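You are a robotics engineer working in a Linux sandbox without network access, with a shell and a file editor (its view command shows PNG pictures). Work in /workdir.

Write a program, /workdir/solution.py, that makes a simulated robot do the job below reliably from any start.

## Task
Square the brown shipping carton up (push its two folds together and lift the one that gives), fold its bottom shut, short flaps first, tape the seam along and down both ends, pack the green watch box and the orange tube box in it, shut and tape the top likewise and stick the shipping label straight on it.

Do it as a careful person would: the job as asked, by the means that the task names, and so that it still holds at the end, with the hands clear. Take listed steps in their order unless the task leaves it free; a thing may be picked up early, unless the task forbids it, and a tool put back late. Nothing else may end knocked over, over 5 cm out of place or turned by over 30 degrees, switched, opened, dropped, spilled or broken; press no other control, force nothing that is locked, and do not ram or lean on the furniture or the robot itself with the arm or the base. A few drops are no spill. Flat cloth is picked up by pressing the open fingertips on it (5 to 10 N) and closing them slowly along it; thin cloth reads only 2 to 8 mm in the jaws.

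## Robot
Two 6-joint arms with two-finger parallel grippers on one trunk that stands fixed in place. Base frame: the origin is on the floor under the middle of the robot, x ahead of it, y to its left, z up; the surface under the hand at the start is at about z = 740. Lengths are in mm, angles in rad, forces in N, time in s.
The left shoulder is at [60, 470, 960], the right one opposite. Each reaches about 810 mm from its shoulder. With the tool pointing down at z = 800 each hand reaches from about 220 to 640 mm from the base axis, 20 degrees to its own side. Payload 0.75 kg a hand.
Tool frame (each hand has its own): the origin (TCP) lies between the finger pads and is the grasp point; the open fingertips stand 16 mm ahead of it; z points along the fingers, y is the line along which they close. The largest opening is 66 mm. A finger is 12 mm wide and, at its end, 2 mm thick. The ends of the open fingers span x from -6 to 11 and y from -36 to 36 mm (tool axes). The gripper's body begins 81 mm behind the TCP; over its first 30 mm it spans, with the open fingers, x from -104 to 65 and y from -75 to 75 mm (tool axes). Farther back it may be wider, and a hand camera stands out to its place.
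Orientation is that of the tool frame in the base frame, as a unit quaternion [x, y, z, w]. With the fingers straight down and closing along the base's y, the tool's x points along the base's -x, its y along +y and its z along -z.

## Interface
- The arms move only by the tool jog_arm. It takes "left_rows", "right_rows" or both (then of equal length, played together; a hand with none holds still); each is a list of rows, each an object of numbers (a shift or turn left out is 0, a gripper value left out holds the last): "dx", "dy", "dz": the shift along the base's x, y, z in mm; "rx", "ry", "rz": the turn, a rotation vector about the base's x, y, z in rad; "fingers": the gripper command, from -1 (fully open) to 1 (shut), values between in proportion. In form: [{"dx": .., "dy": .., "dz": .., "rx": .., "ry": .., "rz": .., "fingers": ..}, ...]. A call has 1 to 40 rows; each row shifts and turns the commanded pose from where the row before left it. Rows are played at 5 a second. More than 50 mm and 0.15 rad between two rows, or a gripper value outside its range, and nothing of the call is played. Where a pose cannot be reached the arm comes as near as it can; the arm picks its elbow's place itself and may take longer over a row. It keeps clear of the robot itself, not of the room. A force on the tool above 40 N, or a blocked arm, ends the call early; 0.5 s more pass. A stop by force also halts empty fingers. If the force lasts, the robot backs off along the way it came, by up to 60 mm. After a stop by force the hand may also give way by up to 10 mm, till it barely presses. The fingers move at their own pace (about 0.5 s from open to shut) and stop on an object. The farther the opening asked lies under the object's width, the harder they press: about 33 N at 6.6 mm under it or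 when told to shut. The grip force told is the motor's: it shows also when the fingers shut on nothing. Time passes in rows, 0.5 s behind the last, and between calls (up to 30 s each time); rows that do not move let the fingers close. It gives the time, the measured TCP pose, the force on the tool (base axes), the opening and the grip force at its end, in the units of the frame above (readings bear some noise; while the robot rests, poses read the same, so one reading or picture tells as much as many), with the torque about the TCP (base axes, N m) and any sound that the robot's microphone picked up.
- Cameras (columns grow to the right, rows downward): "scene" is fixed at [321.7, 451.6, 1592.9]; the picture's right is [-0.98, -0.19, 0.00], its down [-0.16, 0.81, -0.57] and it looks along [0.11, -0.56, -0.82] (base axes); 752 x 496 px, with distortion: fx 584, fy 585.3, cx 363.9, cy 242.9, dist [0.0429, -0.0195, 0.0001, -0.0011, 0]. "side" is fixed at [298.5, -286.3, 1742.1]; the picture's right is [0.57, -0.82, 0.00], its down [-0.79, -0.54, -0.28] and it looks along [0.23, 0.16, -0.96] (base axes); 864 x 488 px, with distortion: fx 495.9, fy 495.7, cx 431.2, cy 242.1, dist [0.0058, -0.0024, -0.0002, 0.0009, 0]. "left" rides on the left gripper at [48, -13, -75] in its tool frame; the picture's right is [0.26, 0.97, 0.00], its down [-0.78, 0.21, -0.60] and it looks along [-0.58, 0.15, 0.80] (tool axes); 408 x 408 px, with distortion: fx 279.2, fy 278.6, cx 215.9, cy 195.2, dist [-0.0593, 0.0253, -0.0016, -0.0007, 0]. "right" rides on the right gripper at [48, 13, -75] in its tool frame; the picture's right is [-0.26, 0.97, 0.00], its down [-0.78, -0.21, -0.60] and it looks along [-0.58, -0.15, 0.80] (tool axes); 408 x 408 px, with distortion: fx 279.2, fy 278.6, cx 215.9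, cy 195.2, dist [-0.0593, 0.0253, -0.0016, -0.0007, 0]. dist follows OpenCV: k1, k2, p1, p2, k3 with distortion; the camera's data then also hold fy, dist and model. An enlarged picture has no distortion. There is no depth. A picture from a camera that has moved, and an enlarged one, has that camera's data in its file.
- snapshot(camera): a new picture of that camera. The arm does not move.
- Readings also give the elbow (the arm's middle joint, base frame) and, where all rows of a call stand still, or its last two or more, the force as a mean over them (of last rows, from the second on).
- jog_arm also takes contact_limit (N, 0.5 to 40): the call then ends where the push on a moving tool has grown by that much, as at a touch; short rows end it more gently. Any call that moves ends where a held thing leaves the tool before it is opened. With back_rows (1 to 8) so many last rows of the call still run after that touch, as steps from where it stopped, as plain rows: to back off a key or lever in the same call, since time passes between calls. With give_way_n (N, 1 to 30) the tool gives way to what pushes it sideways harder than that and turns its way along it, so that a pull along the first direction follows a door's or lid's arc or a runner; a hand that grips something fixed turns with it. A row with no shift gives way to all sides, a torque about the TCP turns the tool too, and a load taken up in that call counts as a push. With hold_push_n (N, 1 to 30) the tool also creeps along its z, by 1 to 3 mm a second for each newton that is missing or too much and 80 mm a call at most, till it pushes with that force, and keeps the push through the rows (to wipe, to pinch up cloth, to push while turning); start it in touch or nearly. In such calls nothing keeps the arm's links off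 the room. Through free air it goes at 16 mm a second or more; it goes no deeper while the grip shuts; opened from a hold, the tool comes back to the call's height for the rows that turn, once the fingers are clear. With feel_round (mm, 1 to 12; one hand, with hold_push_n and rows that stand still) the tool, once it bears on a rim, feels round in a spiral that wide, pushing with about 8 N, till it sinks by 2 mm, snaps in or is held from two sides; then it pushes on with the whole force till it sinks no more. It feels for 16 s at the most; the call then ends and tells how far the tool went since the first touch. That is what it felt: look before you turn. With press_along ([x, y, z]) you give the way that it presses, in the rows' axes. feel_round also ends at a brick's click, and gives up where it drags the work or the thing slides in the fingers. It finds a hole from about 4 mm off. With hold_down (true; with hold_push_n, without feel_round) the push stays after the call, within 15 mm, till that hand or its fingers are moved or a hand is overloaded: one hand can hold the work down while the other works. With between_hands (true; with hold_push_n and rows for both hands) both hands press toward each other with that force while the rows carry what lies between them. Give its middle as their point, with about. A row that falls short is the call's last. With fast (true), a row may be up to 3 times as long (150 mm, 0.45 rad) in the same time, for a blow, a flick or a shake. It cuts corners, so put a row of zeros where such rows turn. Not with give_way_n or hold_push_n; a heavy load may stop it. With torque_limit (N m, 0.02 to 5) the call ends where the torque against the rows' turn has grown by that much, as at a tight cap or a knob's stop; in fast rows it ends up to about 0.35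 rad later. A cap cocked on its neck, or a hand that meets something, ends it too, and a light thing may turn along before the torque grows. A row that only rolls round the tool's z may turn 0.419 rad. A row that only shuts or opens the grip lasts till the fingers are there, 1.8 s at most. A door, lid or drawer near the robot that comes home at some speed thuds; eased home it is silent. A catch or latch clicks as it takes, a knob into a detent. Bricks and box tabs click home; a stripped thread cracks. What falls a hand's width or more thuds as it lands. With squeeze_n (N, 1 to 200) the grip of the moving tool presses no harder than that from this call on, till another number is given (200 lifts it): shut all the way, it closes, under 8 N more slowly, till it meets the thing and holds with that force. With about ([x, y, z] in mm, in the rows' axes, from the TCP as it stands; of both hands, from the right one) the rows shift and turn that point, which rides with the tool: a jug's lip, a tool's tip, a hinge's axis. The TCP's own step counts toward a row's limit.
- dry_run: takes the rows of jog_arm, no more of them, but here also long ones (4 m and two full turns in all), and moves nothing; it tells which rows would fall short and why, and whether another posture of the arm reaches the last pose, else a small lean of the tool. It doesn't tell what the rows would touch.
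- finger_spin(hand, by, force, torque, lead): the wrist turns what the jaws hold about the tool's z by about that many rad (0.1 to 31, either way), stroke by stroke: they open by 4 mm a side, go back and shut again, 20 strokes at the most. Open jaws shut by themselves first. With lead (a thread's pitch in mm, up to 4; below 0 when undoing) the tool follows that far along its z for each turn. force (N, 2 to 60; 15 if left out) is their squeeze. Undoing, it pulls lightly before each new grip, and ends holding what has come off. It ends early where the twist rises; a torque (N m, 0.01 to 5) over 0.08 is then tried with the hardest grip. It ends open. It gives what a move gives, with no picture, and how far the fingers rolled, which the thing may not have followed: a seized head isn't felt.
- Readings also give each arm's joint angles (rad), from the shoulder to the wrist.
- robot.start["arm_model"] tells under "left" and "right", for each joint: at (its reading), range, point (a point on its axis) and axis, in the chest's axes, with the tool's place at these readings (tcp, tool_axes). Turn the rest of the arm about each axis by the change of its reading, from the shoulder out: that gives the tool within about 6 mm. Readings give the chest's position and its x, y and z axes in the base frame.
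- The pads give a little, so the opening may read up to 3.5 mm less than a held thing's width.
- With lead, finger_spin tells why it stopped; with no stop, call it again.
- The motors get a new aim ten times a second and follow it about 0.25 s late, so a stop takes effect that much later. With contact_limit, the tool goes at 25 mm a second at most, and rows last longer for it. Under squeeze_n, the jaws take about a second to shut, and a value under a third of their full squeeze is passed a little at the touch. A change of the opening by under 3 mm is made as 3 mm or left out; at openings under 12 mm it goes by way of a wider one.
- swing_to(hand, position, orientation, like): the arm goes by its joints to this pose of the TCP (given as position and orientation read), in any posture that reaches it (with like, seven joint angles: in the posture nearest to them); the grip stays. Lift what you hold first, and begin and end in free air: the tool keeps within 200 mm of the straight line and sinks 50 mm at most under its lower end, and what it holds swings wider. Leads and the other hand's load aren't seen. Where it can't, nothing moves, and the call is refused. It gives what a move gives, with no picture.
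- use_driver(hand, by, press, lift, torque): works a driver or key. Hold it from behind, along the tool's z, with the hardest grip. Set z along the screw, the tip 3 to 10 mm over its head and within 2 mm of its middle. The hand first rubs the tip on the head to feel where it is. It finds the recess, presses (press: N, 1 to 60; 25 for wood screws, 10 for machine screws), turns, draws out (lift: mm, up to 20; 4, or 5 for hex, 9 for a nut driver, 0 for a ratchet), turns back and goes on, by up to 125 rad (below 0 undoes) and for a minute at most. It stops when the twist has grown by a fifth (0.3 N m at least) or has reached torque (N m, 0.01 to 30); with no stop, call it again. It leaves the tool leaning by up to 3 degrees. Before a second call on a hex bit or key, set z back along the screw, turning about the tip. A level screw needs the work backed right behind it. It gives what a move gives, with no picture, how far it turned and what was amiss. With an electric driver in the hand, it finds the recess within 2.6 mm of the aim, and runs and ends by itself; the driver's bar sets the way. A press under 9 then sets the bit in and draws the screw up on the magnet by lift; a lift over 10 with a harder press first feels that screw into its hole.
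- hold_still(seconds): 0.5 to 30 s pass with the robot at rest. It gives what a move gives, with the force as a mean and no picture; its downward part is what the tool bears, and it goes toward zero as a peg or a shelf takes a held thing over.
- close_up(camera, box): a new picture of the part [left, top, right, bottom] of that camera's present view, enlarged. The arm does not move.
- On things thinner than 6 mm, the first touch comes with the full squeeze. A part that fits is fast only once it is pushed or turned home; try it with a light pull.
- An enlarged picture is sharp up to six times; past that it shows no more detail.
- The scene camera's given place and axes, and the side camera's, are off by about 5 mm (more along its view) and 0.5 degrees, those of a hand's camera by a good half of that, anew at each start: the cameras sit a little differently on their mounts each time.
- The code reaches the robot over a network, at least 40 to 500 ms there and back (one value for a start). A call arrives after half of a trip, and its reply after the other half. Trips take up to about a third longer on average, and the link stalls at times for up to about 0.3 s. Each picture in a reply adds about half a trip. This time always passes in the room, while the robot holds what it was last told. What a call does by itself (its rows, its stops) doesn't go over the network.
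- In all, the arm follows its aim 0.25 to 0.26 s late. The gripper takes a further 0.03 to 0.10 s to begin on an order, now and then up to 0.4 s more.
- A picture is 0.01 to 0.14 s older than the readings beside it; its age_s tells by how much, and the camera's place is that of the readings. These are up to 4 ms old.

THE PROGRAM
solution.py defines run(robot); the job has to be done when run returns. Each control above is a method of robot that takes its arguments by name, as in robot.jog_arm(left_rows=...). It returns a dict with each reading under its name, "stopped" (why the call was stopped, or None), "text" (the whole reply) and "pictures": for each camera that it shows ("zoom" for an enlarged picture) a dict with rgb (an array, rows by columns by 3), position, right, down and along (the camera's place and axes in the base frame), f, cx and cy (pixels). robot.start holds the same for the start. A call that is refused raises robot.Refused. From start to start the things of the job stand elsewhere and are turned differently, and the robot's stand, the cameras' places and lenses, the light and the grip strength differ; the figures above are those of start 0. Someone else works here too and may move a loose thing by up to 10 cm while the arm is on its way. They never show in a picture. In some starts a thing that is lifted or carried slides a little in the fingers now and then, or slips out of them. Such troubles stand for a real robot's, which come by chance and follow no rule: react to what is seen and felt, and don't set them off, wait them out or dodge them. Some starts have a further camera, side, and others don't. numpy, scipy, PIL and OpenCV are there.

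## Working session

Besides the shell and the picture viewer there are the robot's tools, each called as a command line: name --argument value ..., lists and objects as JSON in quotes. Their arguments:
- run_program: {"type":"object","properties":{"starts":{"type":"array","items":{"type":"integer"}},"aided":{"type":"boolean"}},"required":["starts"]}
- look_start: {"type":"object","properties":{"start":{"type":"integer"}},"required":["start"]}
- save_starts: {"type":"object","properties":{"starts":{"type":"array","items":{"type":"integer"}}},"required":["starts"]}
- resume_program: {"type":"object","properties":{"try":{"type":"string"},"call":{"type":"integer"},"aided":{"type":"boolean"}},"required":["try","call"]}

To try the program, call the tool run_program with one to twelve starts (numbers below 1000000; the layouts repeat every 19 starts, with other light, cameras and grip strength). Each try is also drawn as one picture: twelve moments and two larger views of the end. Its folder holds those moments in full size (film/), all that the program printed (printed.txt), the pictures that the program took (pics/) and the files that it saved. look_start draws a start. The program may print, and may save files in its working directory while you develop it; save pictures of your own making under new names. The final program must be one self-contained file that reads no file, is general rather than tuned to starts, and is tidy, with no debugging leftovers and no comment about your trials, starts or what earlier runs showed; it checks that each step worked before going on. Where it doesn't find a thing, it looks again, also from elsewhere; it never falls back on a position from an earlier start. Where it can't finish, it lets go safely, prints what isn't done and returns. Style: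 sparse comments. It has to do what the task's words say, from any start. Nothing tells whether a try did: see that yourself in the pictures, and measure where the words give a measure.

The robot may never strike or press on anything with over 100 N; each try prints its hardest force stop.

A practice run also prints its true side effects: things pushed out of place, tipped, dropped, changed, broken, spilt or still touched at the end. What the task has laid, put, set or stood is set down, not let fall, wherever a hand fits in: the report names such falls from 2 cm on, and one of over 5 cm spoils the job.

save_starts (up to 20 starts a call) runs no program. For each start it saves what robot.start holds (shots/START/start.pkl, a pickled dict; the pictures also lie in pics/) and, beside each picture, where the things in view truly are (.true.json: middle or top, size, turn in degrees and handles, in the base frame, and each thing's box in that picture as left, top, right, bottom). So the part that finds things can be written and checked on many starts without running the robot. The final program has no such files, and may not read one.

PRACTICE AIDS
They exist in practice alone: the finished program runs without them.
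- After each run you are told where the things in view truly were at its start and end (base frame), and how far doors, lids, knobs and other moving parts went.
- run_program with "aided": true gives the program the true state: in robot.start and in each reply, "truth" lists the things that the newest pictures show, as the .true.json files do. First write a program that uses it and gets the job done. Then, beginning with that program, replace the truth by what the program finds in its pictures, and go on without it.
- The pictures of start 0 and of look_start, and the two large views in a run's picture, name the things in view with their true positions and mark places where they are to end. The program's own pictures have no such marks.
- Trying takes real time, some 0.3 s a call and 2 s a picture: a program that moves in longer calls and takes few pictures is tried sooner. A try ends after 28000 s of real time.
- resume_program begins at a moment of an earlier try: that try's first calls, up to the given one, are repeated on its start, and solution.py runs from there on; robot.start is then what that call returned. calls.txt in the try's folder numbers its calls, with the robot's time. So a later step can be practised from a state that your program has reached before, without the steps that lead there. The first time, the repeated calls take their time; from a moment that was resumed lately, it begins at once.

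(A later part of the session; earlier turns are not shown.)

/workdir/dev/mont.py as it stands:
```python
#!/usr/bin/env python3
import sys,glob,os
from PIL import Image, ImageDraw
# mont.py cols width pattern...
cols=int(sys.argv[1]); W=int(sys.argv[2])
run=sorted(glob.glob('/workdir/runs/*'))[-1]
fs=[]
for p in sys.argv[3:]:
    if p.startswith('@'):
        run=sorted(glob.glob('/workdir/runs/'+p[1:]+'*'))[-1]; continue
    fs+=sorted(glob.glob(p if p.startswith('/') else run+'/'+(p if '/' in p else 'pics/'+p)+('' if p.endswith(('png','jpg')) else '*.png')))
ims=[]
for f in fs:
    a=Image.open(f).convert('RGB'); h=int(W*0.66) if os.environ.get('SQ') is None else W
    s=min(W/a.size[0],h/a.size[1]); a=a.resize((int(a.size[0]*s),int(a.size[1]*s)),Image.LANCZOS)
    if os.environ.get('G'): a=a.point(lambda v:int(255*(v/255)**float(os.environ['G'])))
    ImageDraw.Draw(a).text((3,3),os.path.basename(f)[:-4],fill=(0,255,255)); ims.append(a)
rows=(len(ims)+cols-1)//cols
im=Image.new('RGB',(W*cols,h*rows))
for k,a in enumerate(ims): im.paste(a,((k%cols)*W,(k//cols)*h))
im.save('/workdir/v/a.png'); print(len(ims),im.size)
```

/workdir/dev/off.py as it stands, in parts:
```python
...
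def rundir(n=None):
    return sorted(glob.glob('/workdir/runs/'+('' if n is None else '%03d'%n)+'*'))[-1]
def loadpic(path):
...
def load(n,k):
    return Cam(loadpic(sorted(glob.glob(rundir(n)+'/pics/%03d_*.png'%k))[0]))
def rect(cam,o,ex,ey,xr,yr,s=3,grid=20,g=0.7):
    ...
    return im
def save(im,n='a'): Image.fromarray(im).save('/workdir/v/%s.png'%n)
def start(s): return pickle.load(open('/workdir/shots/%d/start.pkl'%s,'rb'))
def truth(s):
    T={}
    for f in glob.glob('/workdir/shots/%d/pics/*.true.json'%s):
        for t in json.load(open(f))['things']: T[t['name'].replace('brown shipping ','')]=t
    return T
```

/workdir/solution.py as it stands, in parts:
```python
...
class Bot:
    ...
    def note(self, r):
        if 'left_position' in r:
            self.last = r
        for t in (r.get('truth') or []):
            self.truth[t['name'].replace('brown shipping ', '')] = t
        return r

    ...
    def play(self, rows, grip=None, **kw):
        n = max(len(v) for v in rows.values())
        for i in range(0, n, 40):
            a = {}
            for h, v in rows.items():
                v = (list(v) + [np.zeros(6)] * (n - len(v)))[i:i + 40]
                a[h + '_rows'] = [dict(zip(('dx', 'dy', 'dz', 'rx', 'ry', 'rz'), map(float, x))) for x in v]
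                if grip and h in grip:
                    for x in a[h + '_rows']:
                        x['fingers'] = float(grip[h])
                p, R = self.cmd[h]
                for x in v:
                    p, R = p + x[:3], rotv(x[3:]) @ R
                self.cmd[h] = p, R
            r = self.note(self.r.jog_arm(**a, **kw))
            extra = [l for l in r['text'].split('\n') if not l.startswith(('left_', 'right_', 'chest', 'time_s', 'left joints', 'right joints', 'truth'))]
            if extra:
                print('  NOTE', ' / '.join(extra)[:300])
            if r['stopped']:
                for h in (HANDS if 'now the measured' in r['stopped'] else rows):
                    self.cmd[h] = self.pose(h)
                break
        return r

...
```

```bash
mkdir -p /workdir/src; cd /workdir; cat > src/00_geometry.py <<'E'
import math
import numpy as np
import cv2
from scipy.ndimage import map_coordinates
from scipy.optimize import least_squares
from scipy.spatial.transform import Rotation

TABLE = 740.0
X, Y, Z = np.eye(3)
HANDS = ('left', 'right')
OPEN, SHUT = -1.0, 1.0
rad = math.radians


class Trouble(Exception):
    pass


def vec(*a):
    return np.array(a, float)


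def norm(v):
    return float(np.linalg.norm(v))


def unit(v):
    return np.asarray(v, float) / norm(v)


def rot(v):
    return cv2.Rodrigues(np.asarray(v, float))[0]


def unrot(R):
    return Rotation.from_matrix(R).as_rotvec()


def rot_y(a):
    c, s = math.cos(a), math.sin(a)
    return np.array([[c, 0, s], [0, 1, 0], [-s, 0, c]])


def rot_z(a):
    c, s = math.cos(a), math.sin(a)
    return np.array([[c, -s, 0], [s, c, 0], [0, 0, 1]])


def wrap(a):
    return (a + math.pi) % (2 * math.pi) - math.pi


def frame(z, y):
    """Tool axes with the fingers along z, closing as nearly along y as they can."""
    z = unit(z)
    y = unit(np.asarray(y, float) - z * np.dot(y, z))
    return np.column_stack([np.cross(y, z), y, z])


class Camera:
    def __init__(self, pic):
        self.rgb = pic.get('rgb')
        self.pos = np.array(pic['position'], float)
        u, _, v = np.linalg.svd(np.column_stack([pic['right'], pic['down'], pic['along']]))
        self.R = u @ v
        self.K = np.array([[pic['f'], 0, pic['cx']], [0, pic.get('fy', pic['f']), pic['cy']], [0, 0, 1.0]])
        self.dist = np.array(pic.get('dist', np.zeros(5)), float)

    def at(self, pos, R):
        c = Camera.__new__(Camera)
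        c.__dict__.update(self.__dict__, pos=pos, R=R)
        return c

    def project(self, P):
        c = (np.asarray(P, float) - self.pos) @ self.R
        z = np.maximum(c[..., 2], 1e-3)
        x, y = np.clip(c[..., 0] / z, -3, 3), np.clip(c[..., 1] / z, -3, 3)
        k1, k2, p1, p2, k3 = self.dist
        r2 = np.minimum(x * x + y * y, 1.5)
        s = 1 + r2 * (k1 + r2 * (k2 + r2 * k3))
        u = x * s + 2 * p1 * x * y + p2 * (r2 + 2 * x * x)
        v = y * s + p1 * (r2 + 2 * y * y) + 2 * p2 * x * y
        return np.stack([u * self.K[0, 0] + self.K[0, 2], v * self.K[1, 1] + self.K[1, 2]], -1)

    def rays(self, uv):
        uv = np.asarray(uv, float)
        n = cv2.undistortPoints(uv.reshape(-1, 1, 2), self.K, self.dist).reshape(-1, 2)
        d = np.c_[n, np.ones(len(n))] @ self.R.T
        return (d / np.linalg.norm(d, axis=1, keepdims=True)).reshape(uv.shape[:-1] + (3,))

    def on_level(self, uv, z):
        d = self.rays(uv)
        return self.pos + d * ((z - self.pos[2]) / d[..., 2])[..., None]

    def inside(self, uv, margin=0):
        h, w = self.rgb.shape[:2]
        return (uv.min(-1) >= margin) & (uv[..., 0] <= w - 1 - margin) & (uv[..., 1] <= h - 1 - margin)
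E
cat > src/10_motion.py <<'E'


class Arm:
    """One arm. Poses are true ones: the readings corrected by err, which the cameras find."""
    UPPER, FORE, HAND = vec(59.55, 0, 300), 300.0, 199.8
    LOW = vec(-3.05, -1.81, 0.035, -3.05, -1.83, -3.05)
    HIGH = vec(3.05, 1.22, 3.10, 3.05, 2.19, 3.05)
    SAG = vec(0, -17, -9, 0, 0, 0) / 1000
    FRICTION = vec(1.7, 10.5, 5, 2.7, 3.3, 2) / 1000

    def __init__(self, name, start):
        side = 1 if name == 'left' else -1
        self.name = name
        self.shoulder = np.array(start['chest position']) + vec(60, 470 * side, 0)
        self.sign = vec(-side, 1, 1, -side, 1, -side)
        self.err = np.zeros(17)  # joint offsets, base shift, base tilt, camera shift, camera turn
        self.slack = np.zeros(6)
        self.read(start)
        self.resync()
        self.mount = None
        if name in start.get('pictures', {}):
            cam = Camera(start['pictures'][name])
            p, R = self.chain(self.q)[:2]
            self.mount = R.T @ (cam.pos - p), R.T @ cam.R

    def read(self, reply):
        n = self.name
        q = np.array(reply[n + '_joint angles'])[[0, 1, 3, 4, 5, 6]]
        self.q = self.joints(np.array(reply[n + '_position']), Rotation.from_quat(reply[n + '_orientation']).as_matrix(), q)[0]
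        if abs(self.q - q).max() > 0.02:
            self.q = q
        self.force = np.array(reply[n + '_force'])
        self.opening = reply[n + '_opening']

    def resync(self):
        self.bias = np.zeros(6)
        self.aim = self.chain(self.q + self.SAG + self.FRICTION * self.slack)[:2]
        self.goal_q = self.q.copy()

    def chain(self, q):
        a = q * self.sign
        R = rot_z(a[0]) @ rot_y(a[1])
        elbow = self.shoulder + R @ self.UPPER
        R = R @ rot_y(a[2])
        wrist = elbow + R[:, 2] * self.FORE
        R = R @ rot_z(a[3]) @ rot_y(a[4]) @ rot_z(a[5])
        return wrist + R[:, 2] * self.HAND, R, elbow, wrist

    def joints(self, p, R, near):
        """Joint angles for a pose, nearest to near, and the room left to their limits (rad)."""
        d = p - R[:, 2] * self.HAND - self.shoulder
        upper, slant = norm(self.UPPER), math.atan2(self.UPPER[0], self.UPPER[2])
        c = (d @ d - upper ** 2 - self.FORE ** 2) / (2 * upper * self.FORE)
        bend = math.acos(min(1, max(-1, c)))
        a0 = math.atan2(d[1], d[0])
        a1 = math.atan2(math.hypot(d[0], d[1]), d[2]) - slant
        a1 -= math.atan2(self.FORE * math.sin(bend), upper + self.FORE * math.cos(bend))
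        M = (rot_z(a0) @ rot_y(a1 + bend + slant)).T @ R
        both = [self.sign * vec(a0, a1, bend + slant, math.atan2(s * M[1, 2], s * M[0, 2]),
                                s * math.acos(min(1, max(-1, M[2, 2]))), math.atan2(s * M[2, 1], -s * M[2, 0]))
                for s in (1, -1)]
        q = min((near + wrap(q - near) for q in both), key=lambda q: abs(q - near).sum())
        return q, min((q - self.LOW).min(), (self.HIGH - q).min(), 2 * (1 - c))

    def place(self, q, err=None):
        e = self.err if err is None else err
        p, R = self.chain(q + e[:6])[:2]
        B = rot([e[9], e[10], 0])
        return B @ (p - self.shoulder) + self.shoulder + e[6:9], B @ R

    def solve(self, p, R, near=None):
        e = self.err
        B = rot([e[9], e[10], 0]).T
        near = self.goal_q if near is None else near
        q, room = self.joints(B @ (p - self.shoulder - e[6:9]) + self.shoulder, B @ R, near + e[:6])
        q = q - e[:6]
        return q, min(room, (q - self.LOW).min(), (self.HIGH - q).min())

    def camera(self, q, err=None):
        e = self.err if err is None else err
        p, R = self.place(q, e)
        return p + R @ (self.mount[0] + e[11:14]), R @ rot(e[14:17]) @ self.mount[1]

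    @property
    def pose(self):
        return self.place(self.q)

    @property
    def goal(self):
        return self.place(self.goal_q)

    def row(self, q):
        """The jog row that brings the joints to q, with their sag and friction made up for."""
        self.slack = np.clip(self.slack + (q - self.goal_q) / 0.002, -1, 1)
        self.bias *= math.exp(-abs(q - self.goal_q).max() / 0.5)
        p, R = self.chain(q + self.SAG + self.FRICTION * self.slack + self.bias)[:2]
        d, r = p - self.aim[0], unrot(R @ self.aim[1].T)
        k = min(1, 49 / max(norm(d), 1), 0.147 / max(norm(r), 0.01))
        self.aim = self.aim[0] + k * d, rot(k * r) @ self.aim[1]
        self.goal_q = q
        return dict(zip(('dx', 'dy', 'dz', 'rx', 'ry', 'rz'), map(float, k * np.r_[d, r])))


class Rig:
    def __init__(self, robot):
        self.robot = robot
        self.arms = {h: Arm(h, robot.start) for h in HANDS}
        self.left, self.right = self.arms['left'], self.arms['right']
        self.fixed = {n: Camera(p) for n, p in robot.start.get('pictures', {}).items() if n not in HANDS}
        self.fixed_err = {n: np.zeros(6) for n in self.fixed}

    def heard(self, reply):
        if 'left_position' in reply:
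            for arm in self.arms.values():
                arm.read(reply)
        return reply

    def play(self, joints, grips=None, **options):
        """joints: arm -> joint angles row by row; grips: arm -> gripper value, one or one a row."""
        n = max(map(len, joints.values()))
        for first in range(0, n, 40):
            rows = {}
            for arm, qs in joints.items():
                grip = np.broadcast_to((grips or {}).get(arm, np.nan), n)
                rows[arm.name + '_rows'] = [
                    dict(arm.row(qs[min(i, len(qs) - 1)]), **({} if np.isnan(grip[i]) else {'fingers': float(grip[i])}))
                    for i in range(first, min(n, first + 40))]
            reply = self.heard(self.robot.jog_arm(**rows, **options))
            if reply['stopped']:
                for arm in self.arms.values():
                    if arm in joints or 'now the measured' in reply['stopped']:
                        arm.resync()
                return reply['stopped']
        return None

    def move(self, ways, grips=None, step=30, turn=0.1, rest=0, **options):
        """ways: arm -> poses (p, R), joined by straight lines; the arms' lists run in step."""
        at = {arm: arm.goal for arm in ways}
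        joints = {arm: [arm.goal_q] for arm in ways}
        for i in range(max(map(len, ways.values()))):
            legs = {}
            for arm, way in ways.items():
                p, R = (old if new is None else new for old, new in zip(at[arm], way[min(i, len(way) - 1)]))
                legs[arm] = at[arm], p - at[arm][0], unrot(R @ at[arm][1].T)
                at[arm] = np.asarray(p, float), R
            n = max(math.ceil(max(norm(d) / step, norm(r) / turn, 0.01) - 1e-6) for _, d, r in legs.values())
            for arm, ((p, R), d, r) in legs.items():
                for t in np.arange(1, n + 1) / n:
                    q, room = arm.solve(p + t * d, rot(t * r) @ R, joints[arm][-1])
                    if room < 0:
                        raise Trouble('the %s hand cannot reach %s' % (arm.name, np.round(p + t * d)))
                    joints[arm].append(q)
        return self.play({arm: qs[1:] + qs[-1:] * rest for arm, qs in joints.items()}, grips, **options)

    def go(self, arm, p=None, R=None, grip=None, **options):
        return self.move({arm: [(p, R)]}, None if grip is None else {arm: grip}, **options)

    def shift(self, arm, d, **options):
        return self.go(arm, arm.goal[0] + d, **options)

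    def sweep(self, ways, grips=None):
        """ways: arm -> joint angles, joined by straight lines in joint space."""
        joints = {}
        for arm, way in ways.items():
            joints[arm], q0 = [], arm.goal_q
            for q1 in way:
                fine = [arm.chain(q0 + (q1 - q0) * t)[:2] for t in np.linspace(0, 1, 9)]
                n = max(max(norm(b[0] - a[0]) / 38, norm(unrot(b[1] @ a[1].T)) / 0.125) for a, b in zip(fine, fine[1:]))
                n = max(1, math.ceil(max(8 * n, abs(q1 - q0).max() / 0.2)))
                joints[arm] += [q0 + (q1 - q0) * t for t in np.arange(1, n + 1) / n]
                q0 = q1
        return self.play(joints, grips)

    def settle(self, *arms, within=1.2, tries=3):
        """In free air: close in on the goal."""
        for _ in range(tries):
            off = [a for a in arms if norm(a.pose[0] - a.goal[0]) > within]
            if not off:
                break
            goals = {a: [a.goal_q] for a in off}
            for a in off:
                aimed = a.joints(*a.aim, a.q)[0]
                a.bias = aimed - a.q - a.SAG - a.FRICTION * a.slack
                a.goal_q = a.q.copy()
            self.play(goals)

    def look(self, name):
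        """A picture, with its camera at the true place."""
        cam = Camera(self.heard(self.robot.snapshot(camera=name))['pictures'][name])
        if name in HANDS:
            arm = self.arms[name]
            R = cam.R @ arm.mount[1].T
            cam.q = arm.joints(cam.pos - R @ arm.mount[0], R, arm.q)[0]
            return cam.at(*arm.camera(cam.q))
        self.fixed[name] = cam
        return self.corrected(name, cam)

    def corrected(self, name, cam, err=None):
        e = self.fixed_err[name] if err is None else err
        return cam.at(cam.pos + e[:3], rot(e[3:]) @ cam.R)

    def zoom(self, name, P, half):
        """An enlarged picture from a fixed camera of half mm around P."""
        cam = self.corrected(name, self.fixed[name])
        h, w = cam.rgb.shape[:2]
        s = min(half * cam.K[0, 0] / norm(P - cam.pos), h / 2)
        u, v = np.clip(cam.project(P), s, (w - s, h - s))
        box = [int(u - s), int(v - s), int(u + s), int(v + s)]
        return self.corrected(name, Camera(self.heard(self.robot.close_up(camera=name, box=box))['pictures']['zoom']))
E
python3 dev/mont.py 5 380 '/workdir/shots/*/pics/000_scene.png'; ls shots/0/pics
```

```text
19 (1900, 1000)
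000_left.json
000_left.png
000_left.true.json
000_right.json
000_right.png
000_right.true.json
000_scene.json
000_scene.png
000_scene.true.json
000_side.json
000_side.png
000_side.true.json
```

View /workdir/v/a.png

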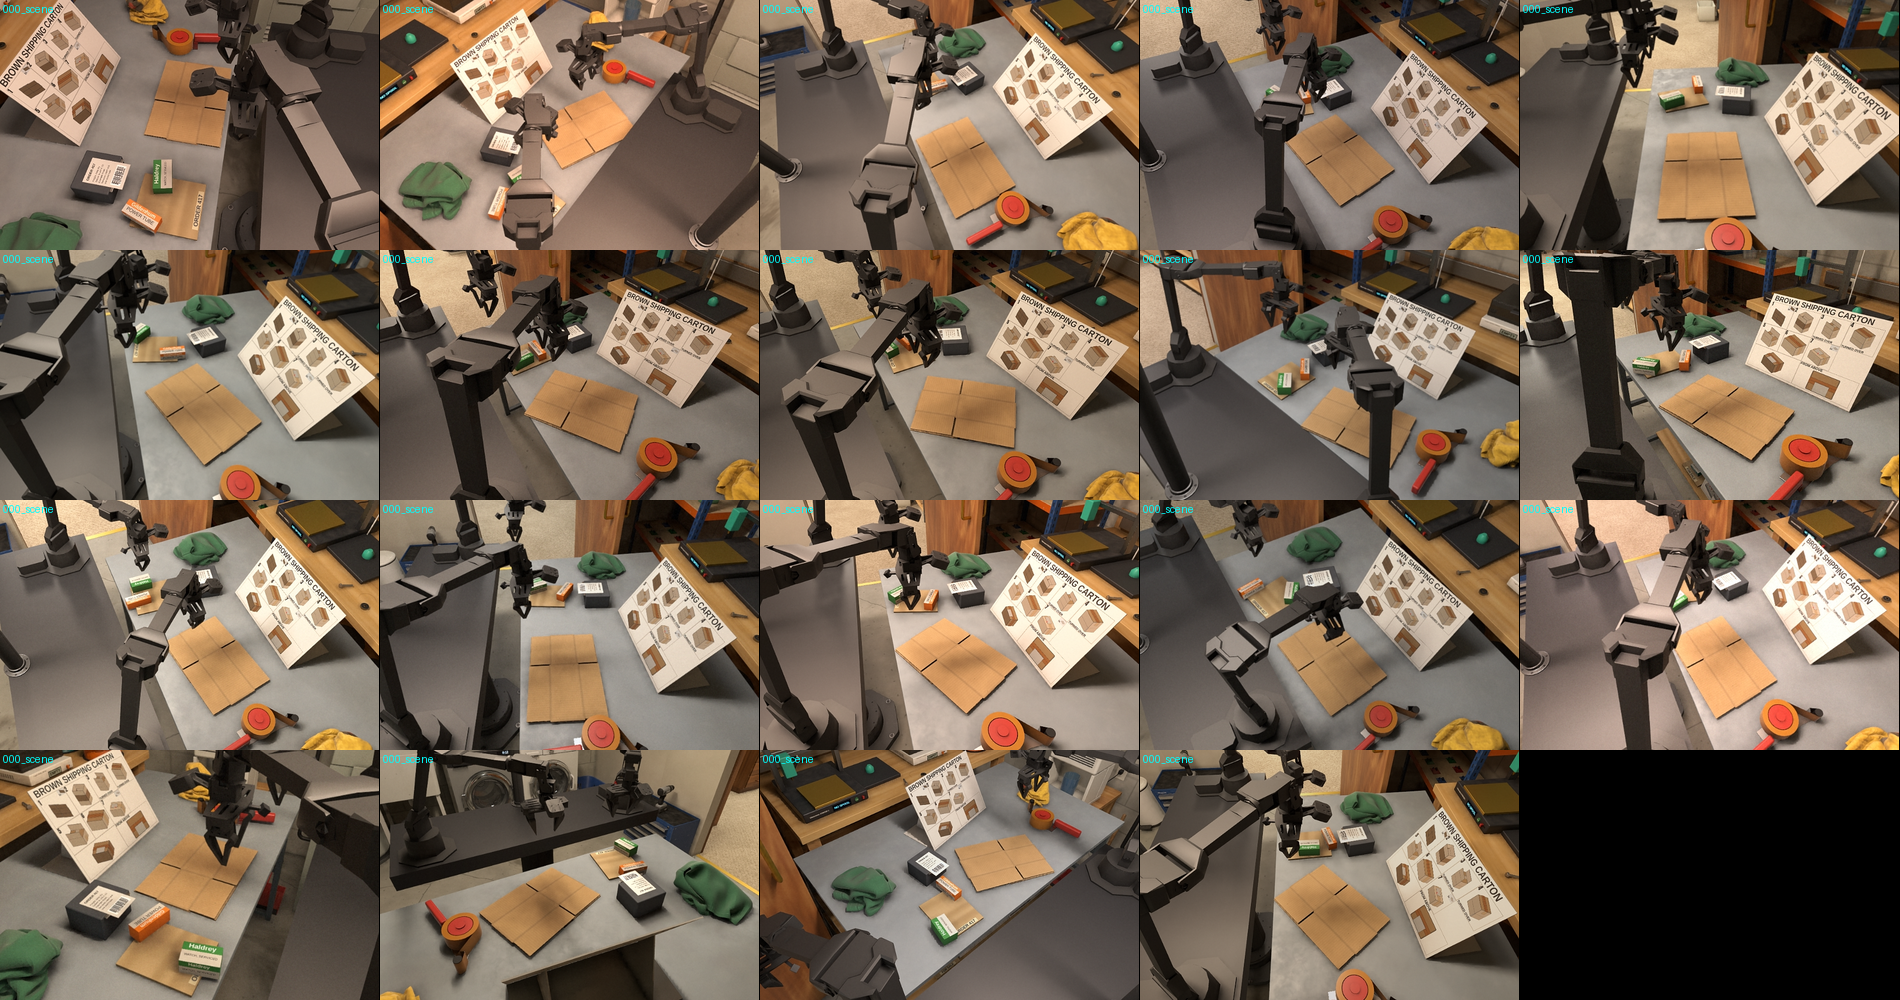

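```bash
cd /workdir; cat > src/20_body.py <<'E'


def corners(x, y, z):
    return np.array([(a, b, c) for a in x for b in y for c in z], float)


def hand_parts(arm, opening=None):
    """The hand as convex parts, each given by its corners in the tool frame."""
    half = (arm.opening if opening is None else opening) / 2
    side = 1 if arm.name == 'left' else -1
    finger = np.vstack([corners((-6, 6), (0, 2), (16,)), corners((-22, 22), (0, 32), (-32,)),
                        corners((-32, 32), (0, 38), (-81,))]) + half * Y
    return [finger, finger * (1, -1, 1), corners((-35, 35), (-75, 75), (-130, -70)),
            corners((35, 66), (-13 * side - 16, -13 * side + 16), (-98, -66)),
            corners((-120, -35), (-30, 30), (-145, -85)), corners((-35, 35), (-40, 40), (-225, -130))]


def arm_parts(arm, q=None):
    """The whole arm as convex parts in the base frame."""
    q = arm.q if q is None else q
    p, R = arm.place(q)
    elbow, wrist = arm.chain(q + arm.err[:6])[2:]
    ball = np.vstack([np.eye(3), -np.eye(3), corners(*[(-0.58, 0.58)] * 3)])
    knee = elbow - 60 * unit(np.cross(np.cross(elbow - arm.shoulder, wrist - elbow), wrist - elbow) + 1e-6) * 0
    links = [(arm.shoulder, 75, knee, 75), (elbow, 60, wrist, 50)]
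    return [p + c @ R.T for c in hand_parts(arm)] + [np.vstack([a + r * ball, b + s * ball]) for a, r, b, s in links]


def paint(cam, parts, margin=0):
    """The pixels that these convex parts cover."""
    mask = np.zeros(cam.rgb.shape[:2], np.uint8)
    for P in parts:
        depth = (P - cam.pos) @ cam.R[:, 2] - 12
        if depth.max() > 0:
            A, B, a, b = P[depth > 0], P[depth <= 0], depth[depth > 0], depth[depth <= 0]
            t = (a[:, None] / (a[:, None] - b))[..., None]
            P = np.vstack([A, (A[:, None] + t * (B - A[:, None])).reshape(-1, 3)])
            c = (P - cam.pos) @ cam.R
            uv = c[:, :2] / c[:, 2:] * np.diag(cam.K)[:2] + cam.K[:2, 2]
            cv2.fillConvexPoly(mask, cv2.convexHull(np.round(uv).astype(np.int32)), 1)
    return cv2.dilate(mask, np.ones((2 * margin + 1,) * 2)) > 0
E
cat > src/30_flat.py <<'E'


LONG, SHORT, HEIGHT, FLAP, CARD = 210.0, 150.0, 106.0, 76.0, 3.5
SPAN = LONG + SHORT


def warmth(cam, blur=0.7):
    rgb = cam.rgb.astype(np.float32)
    return cv2.GaussianBlur(rgb[..., 0] - rgb[..., 2], (0, 0), blur)


def sample(image, uv, order=1):
    return map_coordinates(image, [uv[..., 1], uv[..., 0]], order=order)


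def flat_outline():
    """Points on the flat carton's edges and their inward normals. x runs from the low fold to the raised one."""
    edges = [((0, -49), (0, 49), (1, 0)), ((SPAN, -53), (SPAN, 53), (-1, 0))]
    for s in (1, -1):
        edges += [((3, 129 * s), (147, 129 * s), (0, -s)), ((153, 129 * s), (357, 129 * s), (0, -s)),
                  ((3, 56 * s), (3, 125 * s), (1, 0)), ((357, 56 * s), (357, 129 * s), (-1, 0)),
                  ((147, 56 * s), (147, 125 * s), (-1, 0)), ((153, 56 * s), (153, 125 * s), (1, 0))]
    rows = []
    for a, b, n in edges:
        for x, y in np.linspace(a, b, int(math.dist(a, b) / 7) + 2)[1:-1]:
            rows.append([x, y, CARD if x < SHORT and abs(y) > 128 else min(12.2, 7 + x * 5.2 / SHORT), *n, 0])
    return np.array(rows)[:, :3], np.array(rows)[:, 3:]


def on_table(pose, P):
    return vec(pose[0], pose[1], TABLE) + P @ rot_z(pose[2]).T


def find_steps(cam, image, free, P, inward, along, reach, least=12):
    """Where the picture steps up across each model edge point: pixels, normals, and which were found."""
    u = cam.project(P)
    t = cam.project(P + along) - u
    t /= np.linalg.norm(t, axis=1, keepdims=True) + 1e-9
    n = np.c_[-t[:, 1], t[:, 0]]
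    n *= np.sign(((cam.project(P + inward) - u) * n).sum(1))[:, None]
    s = np.arange(-reach - 1, reach + 1.1, 0.5)
    line = u[:, None] + s[:, None] * n[:, None]
    f = sum(sample(image, line + k * t[:, None]) for k in (-1, 0, 1)) / 3
    ok = sample(free, line, 0) > 0
    g = (f[:, 4:] - f[:, :-4]) * (ok[:, 4:] & ok[:, :-4])
    i, r = np.clip(g.argmax(1), 1, g.shape[1] - 2), np.arange(len(u))
    a, b, c = g[r, i - 1], g[r, i], g[r, i + 1]
    d = s[2:-2][i] + 0.5 * np.clip(0.5 * (a - c) / np.minimum(a - 2 * b + c, -1e-6), -1, 1)
    return u + d[:, None] * n, n, (b > least) & (a > 0) & (c > 0) & ok[:, len(s) // 2]


def free_view(rig, cam, margin=5):
    free = ~paint(cam, [P for arm in rig.arms.values() for P in arm_parts(arm)], margin)
    free[:2] = free[-2:] = free[:, :2] = free[:, -2:] = False
    return free.astype(np.uint8)


def match_flat(cam, free, pose, wide):
    """Fits the flat carton's outline in one picture, up to wide pixels from where it is expected."""
    E, N = flat_outline()
    P, N = on_table(pose, E), N @ rot_z(pose[2]).T
    image, soft = warmth(cam), warmth(cam, 1.5)
    u, inner, outer = cam.project(P), cam.project(P + 3 * N), cam.project(P - 3 * N)
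    middle = cam.K[:2, 2]
    shifts = corners(*[np.arange(-wide, wide + 1, 3)] * 2, (0,))[:, None, :2]
    best = -1, None
    for a in np.radians(np.arange(-8, 9, 2)) * min(1, wide / 30):
        def turned(uv):
            return (uv - middle) @ rot_z(a)[:2, :2].T + middle + shifts
        A, B = turned(inner), turned(outer)
        score = (np.clip(sample(soft, A, 0) - sample(soft, B, 0), -10, 30) * sample(free, A, 0) * sample(free, B, 0)).sum(1)
        if score.max() > best[0]:
            best = score.max(), turned(u)[score.argmax()]

    def moved(x):
        return cam.at(cam.pos + x[:3], rot(x[3:] / 300) @ cam.R)

    if best[1] is None or cam.inside(u).sum() < 30:
        return None
    seen = cam.inside(u)
    x = least_squares(lambda x: np.r_[(moved(x).project(P[seen]) - best[1][seen]).ravel(), 2 * x[:3]], np.zeros(6)).x
    for reach in (8, 6, 4, 3, 2):
        q, n, good = find_steps(moved(x), image, free, P, N, np.cross(N, Z), reach)
        if good.sum() < 40:
            return None
        x = least_squares(lambda x: np.r_[((moved(x).project(P[good]) - q[good]) * n[good]).sum(1), 0.02 * x],
                          x, loss='cauchy', f_scale=0.6).x
    good &= abs(((moved(x).project(P) - q) * n).sum(1)) < 1.2
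    if good.sum() < max(40, 0.55 * (sample(free, moved(x).project(P), 0) > 0).sum()):
        return None
    return E[good], q[good], n[good]


def hand_clear(arm, q, floor=TABLE + 125, far=650):
    p, R = arm.place(q)
    P = p + np.vstack(hand_parts(arm, 66)) @ R.T
    return P[:, 2].min() > floor and P[:, 0].min() > 175 and (P[:, 0] - 0.5 * (P[:, 2] - floor)).max() < far


def way_clear(arm, q0, q1, **limits):
    return all(hand_clear(arm, q0 + (q1 - q0) * t, **limits) for t in np.linspace(0, 1, 14)[1:])


ERR_SPREAD = np.r_[[rad(3.5)] * 6, [5.0] * 3, [rad(0.4)] * 2, [2.0] * 3, [rad(0.3)] * 3]


def choose_views(arm, target, count, rng):
    """Postures whose camera looks at target and which together tell most about the arm's errors."""
    views = []
    for _ in range(4000):
        along = rot_z(rng.uniform(-math.pi, math.pi)) @ rot_y(rng.uniform(0, 0.85)) @ -Z
        C = frame(along, rng.normal(size=3))
        R = C @ arm.mount[1].T
        p = target - rng.uniform(290, 380) * (along + 0.12 * C[:, 1] * -1) - R @ arm.mount[0]
        q, room = arm.solve(p, R, vec(0.8, 0.3, 1.2, 0, 1.2, 0))
        if room > 0.02 and q[4] > 0.4 and abs(q[3]) < 1.5 and hand_clear(arm, q, TABLE + 145, 630):
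            p0, R0 = arm.camera(q)
            moves = [arm.camera(q, arm.err + 0.01 * d) for d in np.diag(ERR_SPREAD)]
            J = np.array([np.r_[p1 - p0, 300 * unrot(R1 @ R0.T)] for p1, R1 in moves]).T / 0.01
            views.append((q, J.T @ J))
            if len(views) > 120:
                break
    chosen, known = [], np.eye(17)
    while views and len(chosen) < count:
        q, gain = views.pop(int(np.argmax([np.linalg.slogdet(known + g)[1] for _, g in views])))
        chosen.append(q)
        known = known + gain
    return chosen


def adjust(rig, pose, sights, pull=0.0):
    """Fits the arms' and cameras' errors and the carton's pose to all edge points; gives the misfit of each picture."""
    names = list(rig.fixed)
    spread = np.r_[ERR_SPREAD, ERR_SPREAD, np.tile([4, 4, 4, rad(0.4), rad(0.4), rad(0.4)], len(names)), 100, 100, 1]
    if pull:
        spread[-3:] = pull, pull, pull / 100

    def misfits(x):
        x, out = x * spread, []
        for name, cam, (E, q, n) in sights:
            if name in HANDS:
                k = 17 * HANDS.index(name)
                cam = cam.at(*rig.arms[name].camera(cam.q, x[k:k + 17]))
            else:
                k = 34 + 6 * names.index(name)
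                cam = rig.corrected(name, cam, x[k:k + 6])
            out.append(((cam.project(on_table(pose + x[-3:], E)) - q) * n).sum(1))
        return out

    x = np.r_[rig.left.err, rig.right.err, np.ravel([rig.fixed_err[n] for n in names]), 0, 0, 0] / spread
    for loss in ('linear', 'soft_l1'):
        x = least_squares(lambda x: np.r_[np.concatenate(misfits(x)), x * 1.0], x, loss=loss, f_scale=1.0, max_nfev=12).x
    out, x = misfits(x), x * spread
    rig.left.err, rig.right.err = x[:17], x[17:34]
    rig.fixed_err = dict(zip(names, x[34:-3].reshape(-1, 6)))
    return pose + x[-3:], [float(np.sqrt(np.mean(e ** 2))) for e in out]
E
cat > dev/xlib.py <<'E'


import pickle, time
np.set_printoptions(precision=1, suppress=True, linewidth=200)
_log = []


def print(*a):
    _log.append(' '.join(str(x) for x in a))
    open('log.txt', 'w').write('\n'.join(_log) + '\n')


TR = {}
_heard = Rig.heard


def heard(self, r):
    for t in (r.get('truth') or []):
        TR[t['name'].replace('brown shipping ', '')] = t
    if 'left_position' in r:
        self.last = r
        self.calls = getattr(self, 'calls', 0) + 1
        extra = [l for l in r['text'].split('\n') if not l.startswith(('left_', 'right_', 'chest', 'time_s', 'left joints', 'right joints', 'truth'))]
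        if extra and self.calls > 1:
            print('  NOTE', ' / '.join(extra)[:260])
    return _heard(self, r)


Rig.heard = heard


def show(rig, arm, tag=''):
    p, R = arm.pose
    print(tag, arm.name[0], 't=%.0f' % rig.last['time_s'], p, 'lag', arm.goal[0] - p, 'a%.1f' % np.degrees(norm(unrot(R @ arm.goal[1].T))), 'F', arm.force, 'op', arm.opening)


def state(tag=''):
    s = ' '.join('%s=%d' % (''.join(w[0] for w in n.split()[1:]), t['now']) for n, t in sorted(TR.items()) if 'now' in t)
    c = TR.get('carton', {})
    print(tag, '|', c.get('centre'), c.get('yaw'), c.get('tilt'), s)


def true_flat():
    c = TR['carton']; a = rad(c['yaw'])
    return vec(c['centre'][0] - 105 * math.cos(a), c['centre'][1] - 105 * math.sin(a), a)


DOWN = frame(-Z, Y)
PARK = {'left': vec(330, 430, 1050), 'right': vec(330, -560, 1080)}


def park(rig, *arms):
    rig.sweep({a: [a.solve(PARK[a.name], DOWN, vec(0, 0, 1.5, 0, 1.5, 0))[0]] for a in arms})


def xcalibrate(rig):
    pose = true_flat(); rng = np.random.default_rng(1); sights = []
    park(rig, rig.left, rig.right)
    for n in list(rig.fixed):
        cam = rig.look(n); m = match_flat(cam, free_view(rig, cam), pose, 9)
        print(n, m and len(m[0]))
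        if m: sights.append((n, cam, m))
    for arm in (rig.left, rig.right):
        views = choose_views(arm, on_table(pose, vec(180, 0, 0)), 6, rng)
        home = arm.goal_q
        while views:
            q = views.pop(int(np.argmin([abs(v - arm.goal_q).sum() for v in views])))
            rig.sweep({arm: [q] if way_clear(arm, arm.goal_q, q) else [home, q]})
            cam = rig.look(arm.name); m = match_flat(cam, free_view(rig, cam), pose, 48)
            show(rig, arm, m and len(m[0]))
            if m: sights.append((arm.name, cam, m))
        park(rig, arm)
    pose, mis = adjust(rig, pose, sights, 0.1)
    print(pose, np.round(mis, 2).tolist())
    for a in (rig.left, rig.right):
        print(np.degrees(a.err[:6]), a.err[6:9], np.degrees(a.err[9:11]), a.err[11:14], np.degrees(a.err[14:]))
    print(rig.fixed_err)
    for a in (rig.left, rig.right): a.goal_q = a.goal_q
    pickle.dump(dict(err={h: a.err for h, a in rig.arms.items()}, mount={h: a.mount for h, a in rig.arms.items()}, fixed_err=rig.fixed_err, fixed={n: dict(c.__dict__, rgb=None, shape=c.rgb.shape) for n, c in rig.fixed.items()}), open('calib.pkl', 'wb'))
    return pose


def xrig(robot, calib=None):
    rig = Rig(robot); rig.heard(robot.start)
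    if calib:
        d = pickle.loads(calib)
        for h, a in rig.arms.items():
            a.err, a.mount = d['err'][h], d['mount'][h]
        rig.fixed_err = d['fixed_err']
        for n, c in d['fixed'].items():
            cam = Camera.__new__(Camera); cam.__dict__.update(c); cam.rgb = np.zeros(c['shape'], np.uint8); rig.fixed[n] = cam
    return rig
E
cat > dev/mk.sh <<'E'
#!/bin/bash
# mk.sh [start whose stored calibration is embedded]
cd /workdir; cat src/[0-8]*.py dev/xlib.py > solution.py
if [ -n "$1" ]; then python3 -c "print('CALIB =', repr(open('/workdir/v/calib$1.pkl','rb').read()))" >> solution.py; fi
cat dev/exp.py >> solution.py; python3 -m py_compile solution.py
E
cat > dev/exp.py <<'E'
def run(robot):
    rig=xrig(robot)
    xcalibrate(rig)
    for a,p in ((rig.left,vec(430,20,900)),(rig.right,vec(430,-330,900))):
        R=frame(vec(0,-1 if a is rig.left else 1,-1),Z)
        rig.sweep({a:[a.solve(p,R)[0]]}); show(rig,a,'sweep'); print(a.q)
        rig.settle(a,tries=1); show(rig,a,'s1'); rig.settle(a,tries=1); show(rig,a,'s2'); rig.settle(a,tries=1); show(rig,a,'s3')
        for d in ([0,0,-20],[10,0,0],[0,0,5],[0,-10,0],[0,3,0]):
            rig.shift(a,vec(*d)); show(rig,a,d)
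E
dev/mk.sh; cat > dev/off2.py <<'E'
import json,glob,pickle,sys,os
exec(''.join(open(f).read() for f in sorted(glob.glob('/workdir/src/[0-8]*.py'))))
from PIL import Image
np.set_printoptions(precision=1, suppress=True, linewidth=200)
def rundir(n=None,s=None):
    return sorted(glob.glob('/workdir/runs/'+('' if n is None else '%03d'%n)+'*'+('' if s is None else 'start%d'%s)))[-1]
def loadpic(path):
    d=json.load(open(path[:-4]+'.json')); d['rgb']=np.array(Image.open(path).convert('RGB')); return d
def load(n,k,s=None):
    return Camera(loadpic(sorted(glob.glob(rundir(n,s)+'/pics/%03d_*.png'%k))[0]))
def rect(cam,o,ex,ey,xr,yr,s=3,grid=20,g=0.7):
    xs=np.arange(xr[0],xr[1],1/s); ys=np.arange(yr[1],yr[0],-1/s)
    P=np.asarray(o,float)+xs[None,:,None]*np.asarray(ex,float)+ys[:,None,None]*np.asarray(ey,float)
    uv=cam.project(P).astype(np.float32)
    im=cv2.remap(cam.rgb,uv[...,0],uv[...,1],cv2.INTER_LINEAR)
    im=(255*(im/255.)**g).astype(np.uint8)
    if grid:
        o2=im.copy()
        for x in range(int(np.ceil(xr[0]/grid)*grid),int(xr[1]),grid):
            c=int((x-xr[0])*s); cv2.line(o2,(c,0),(c,im.shape[0]),(0,255,255),1); cv2.putText(im,str(x),(c+1,10),0,0.33,(0,0,255))
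        for y in range(int(np.ceil(yr[0]/grid)*grid),int(yr[1]),grid):
            c=int((yr[1]-y)*s); cv2.line(o2,(0,c),(im.shape[1],c),(0,255,255),1); cv2.putText(im,str(y),(1,c-2),0,0.33,(0,0,255))
        im=cv2.addWeighted(im,0.75,o2,0.25,0)
    return im
def save(im,n='a'): Image.fromarray(im).save('/workdir/v/%s.png'%n)
def tile(ims,cols,W,H=None):
    H=H or int(W*0.66); out=np.zeros((H*((len(ims)+cols-1)//cols),W*cols,3),np.uint8)
    for k,a in enumerate(ims):
        s=min(W/a.shape[1],H/a.shape[0]); a=cv2.resize(a,(int(a.shape[1]*s),int(a.shape[0]*s)),interpolation=cv2.INTER_AREA)
        out[(k//cols)*H:(k//cols)*H+a.shape[0],(k%cols)*W:(k%cols)*W+a.shape[1]]=a
    return out
def outline(im,mask,col=(0,255,255)):
    im=np.ascontiguousarray(im); cv2.drawContours(im,cv2.findContours(mask.astype(np.uint8),cv2.RETR_LIST,cv2.CHAIN_APPROX_NONE)[0],-1,col,1); return im
def start(s): return pickle.load(open('/workdir/shots/%d/start.pkl'%s,'rb'))
def truth(s):
    T={}
    for f in glob.glob('/workdir/shots/%d/pics/*.true.json'%s):
        for t in json.load(open(f))['things']: T[t['name'].replace('brown shipping ','')]=t
    return T
class Stub:
    def __init__(self,s): self.start=start(s)
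E
python3 - <<'E'
exec(open('/workdir/dev/off2.py').read())
import time
ims=[]
for s in (0,2,7,15):
    rig=Rig(Stub(s))
    for n in ('scene','left'):
        cam=Camera(rig.robot.start['pictures'][n]); ims.append(outline((255*(cam.rgb/255)**0.6).astype(np.uint8),free_view(rig,cam,0)))
    for a in rig.arms.values():
        t=time.time(); v=choose_views(a,vec(430,-220,740),6,np.random.default_rng(1)); print(len(v),time.time()-t, norm(a.chain(a.q)[0]-rig.robot.start[a.name+'_position']))
print(np.round(v,2))
save(tile(ims,4,480,400))
E
```

```text
6 0.3770756721496582 2.5776155819154743e-13
6 0.14784669876098633 2.2914314707516465e-13
6 0.3804802894592285 4.764346674119284e-13
6 0.15132617950439453 3.457650183405701e-13
6 0.3847341537475586 2.2914314707516465e-13
6 0.1499624252319336 2.6812987050722663e-13
6 0.3771519660949707 2.31335954426011e-13
6 0.15146327018737793 2.360884497795176e-13
[[ 0.9  0.5  1.4 -0.6  1.6 -1.1]
 [ 0.1  0.2  1.8  0.8  1.1  1.4]
 [ 1.1  0.3  1.7 -0.5  1.   2.7]
 [-0.1  0.5  1.5  0.5  1.7 -1. ]
 [ 1.2  0.8  1.  -0.6  2.1 -0.3]
 [ 0.5  0.9  0.4  0.4  1.9  1.9]]
```

View /workdir/v/a.png

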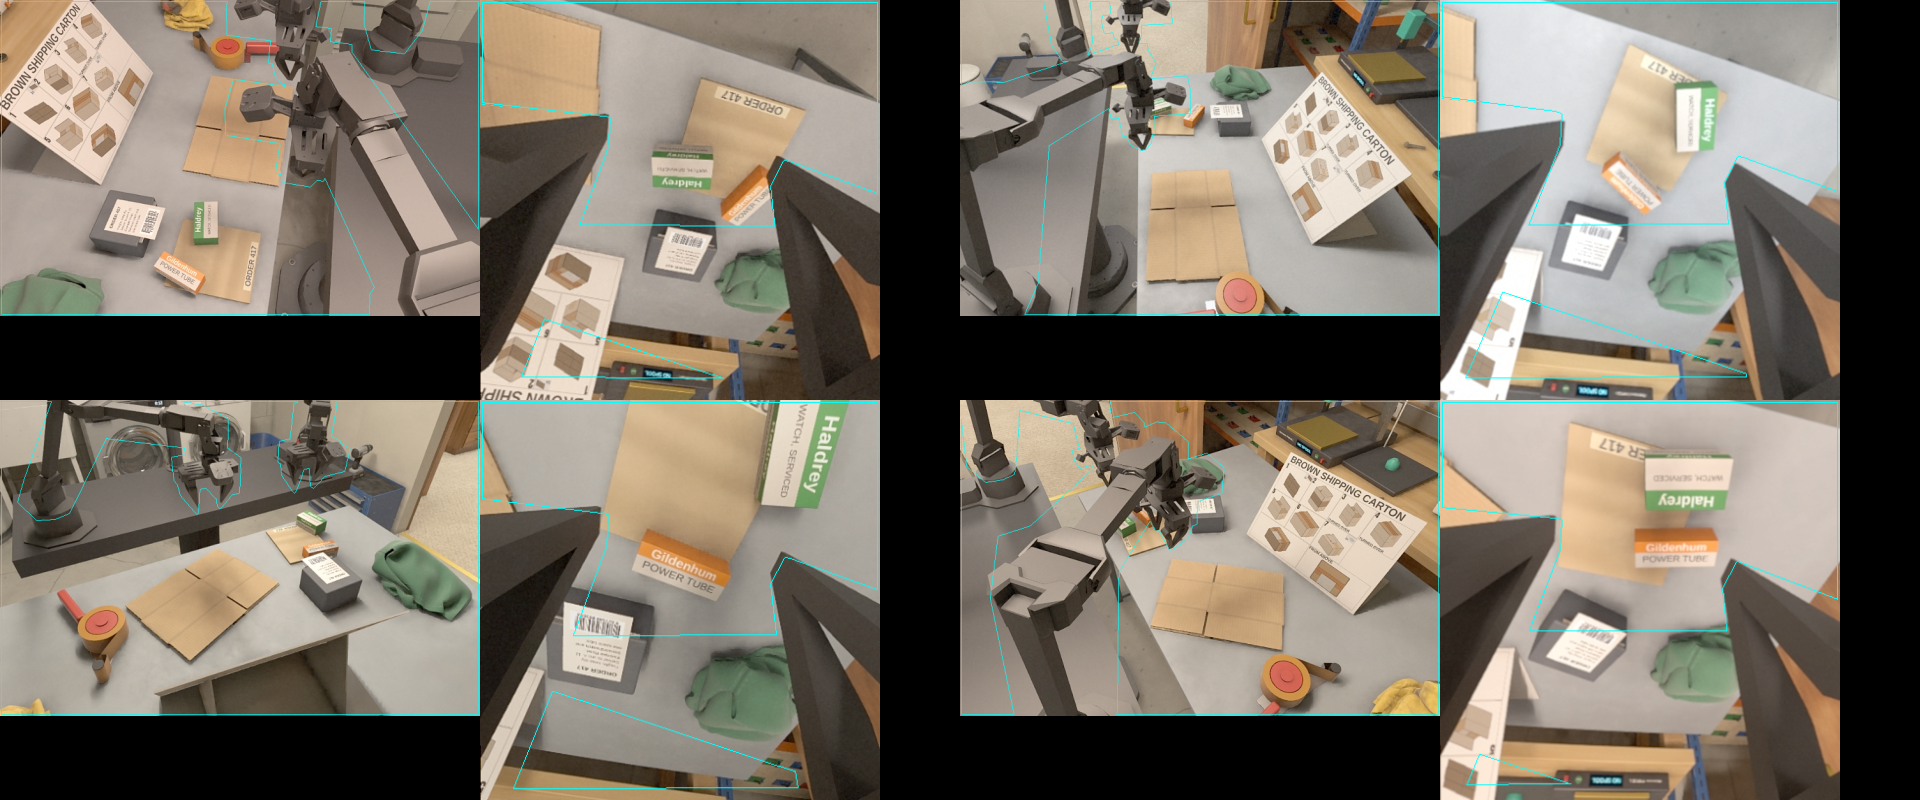

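```bash
cd /workdir; python3 - <<'E'
import re
s=open('src/30_flat.py').read()
s=s.replace("""    free = ~paint(cam, [P for arm in rig.arms.values() for P in arm_parts(arm)], margin)
""","""    own = [arm for arm in rig.arms.values() if norm(arm.pose[0] - cam.pos) < 120]
    free = ~paint(cam, [P for arm in rig.arms.values() for P in arm_parts(arm)[:2 if arm in own else None]], margin)
""")
s=s.replace("(along + 0.12 * C[:, 1] * -1)","(along - 0.12 * C[:, 1])")
open('src/30_flat.py','w').write(s)
s=open('src/20_body.py').read()
s=s.replace("""    knee = elbow - 60 * unit(np.cross(np.cross(elbow - arm.shoulder, wrist - elbow), wrist - elbow) + 1e-6) * 0
    links = [(arm.shoulder, 75, knee, 75), (elbow, 60, wrist, 50)]""","""    links = [(arm.shoulder, 75, elbow, 75), (elbow, 60, wrist, 50)]""")
open('src/20_body.py','w').write(s)
E
dev/mk.sh
```

```text
(no output)
```

run_program --starts '[0]' --aided true

```text
start 0: the program ran to its end; ended at 93 s after 47 calls; force stops 0; side effects: none; picture: runs/011_start0/film.png
truly, at the start (base frame, mm): brown shipping carton middle [430.0, -148.0, 742.0], turned -90.0 degrees; green watch box middle [455.0, 100.0, 770.0], turned -77.0 degrees; brown shipping carton inside top [383.0, -148.0, 818.0], turned -90.0 degrees; orange tube box middle [483.0, 223.0, 768.0], turned 162.0 degrees; shipping label middle [604.0, 140.0, 815.0], turned -90.0 degrees; brown shipping carton left bottom flap middle [343.0, -118.0, 748.0], turned to 0.0 degrees (shut 90.0, open 0.0); brown shipping carton front bottom flap middle [339.0, -148.0, 742.0], turned to 0.0 degrees (shut 90.0, open 0.0); brown shipping carton left wall middle [430.0, -118.0, 748.0], turned to 2.0 degrees (shut 90.0, open 0.0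); brown shipping carton back bottom flap middle [340.0, -298.0, 751.0], turned to 0.0 degrees (shut 90.0, open 0.0); order board middle [420.0, 170.0, 744.0], turned -90.0 degrees; brown shipping carton back wall middle [431.0, -298.0, 751.0], turned to 178.0 degrees (shut 90.0, open 0.0); brown shipping carton left top flap middle [517.0, -117.0, 748.0], turned to 0.0 degrees (shut 90.0, open 0.0); brown shipping carton front top flap middle [522.0, -147.0, 742.0], turned to 0.0 degrees (shut 90.0, open 0.0); brown shipping carton back top flap middle [523.0, -297.0, 751.0], turned to 0.0 degrees (shut 90.0, open 0.0)
truly, at the end (base frame, mm): brown shipping carton middle [430.0, -148.0, 742.0], turned -90.0 degrees; green watch box middle [455.0, 100.0, 770.0], turned -77.0 degrees; brown shipping carton inside top [383.0, -148.0, 818.0], turned -90.0 degrees; orange tube box middle [483.0, 223.0, 768.0], turned 162.0 degrees; shipping label middle [604.0, 140.0, 815.0], turned -90.0 degrees; brown shipping carton back wall middle [431.0, -298.0, 751.0], turned to 178.0 degrees (shut 90.0, open 0.0); brown shipping carton back top flap middle [523.0, -297.0, 751.0], turned to 0.0 degrees (shut 90.0, open 0.0); brown shipping carton back bottom flap middle [340.0, -298.0, 751.0], turned to 0.0 degrees (shut 90.0, open 0.0); brown shipping carton left wall middle [430.0, -118.0, 748.0], turned to 2.0 degrees (shut 90.0, open 0.0); brown shipping carton left top flap middle [517.0, -117.0, 748.0], turned to 0.0 degrees (shut 90.0, open 0.0); brown shipping carton left bottom flap middle [343.0, -118.0, 748.0], turned to 0.0 degrees (shut 90.0, open 0.0); order board middle [420.0, 170.0, 744.0], turned -90.0 degrees; red tape gun middle [495.0, -510.0, 769.0],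 turned 10.0 degrees; brown shipping carton front top flap middle [522.0, -147.0, 742.0], turned to 0.0 degrees (shut 90.0, open 0.0); brown shipping carton front bottom flap middle [339.0, -148.0, 742.0], turned to 0.0 degrees (shut 90.0, open 0.0); label feeder middle [630.0, 140.0, 777.0], turned -90.0 degrees
truly, parts that move: brown shipping carton left bottom flap turns from 90 (shut) to 0 (open) degrees: 0 at the start, 0 to 0 on the way, 0 at the end; brown shipping carton front bottom flap turns from 90 (shut) to 0 (open) degrees: 0 at the start, 0 to 0 on the way, 0 at the end; brown shipping carton left wall turns from 90 (shut) to 0 (open) degrees: 2 at the start, 2 to 2 on the way, 2 at the end; brown shipping carton back bottom flap turns from 90 (shut) to 0 (open) degrees: 0 at the start, 0 to 0 on the way, 0 at the end; brown shipping carton back wall turns from 90 (shut) to 0 (open) degrees: 178 at the start, 178 to 178 on the way, 178 at the end; brown shipping carton left top flap turns from 90 (shut) to 0 (open) degrees: 0 at the start, 0 to 0 on the way, 0 at the end; brown shipping carton front top flap turns from 90 (shut) to 0 (open) degrees: 0 at the start, 0 to 0 on the way, 0 at the end; brown shipping carton back top flap turns from 90 (shut) to 0 (open) degrees: 0 at the start, 0 to 0 on the way, 0 at the end
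```

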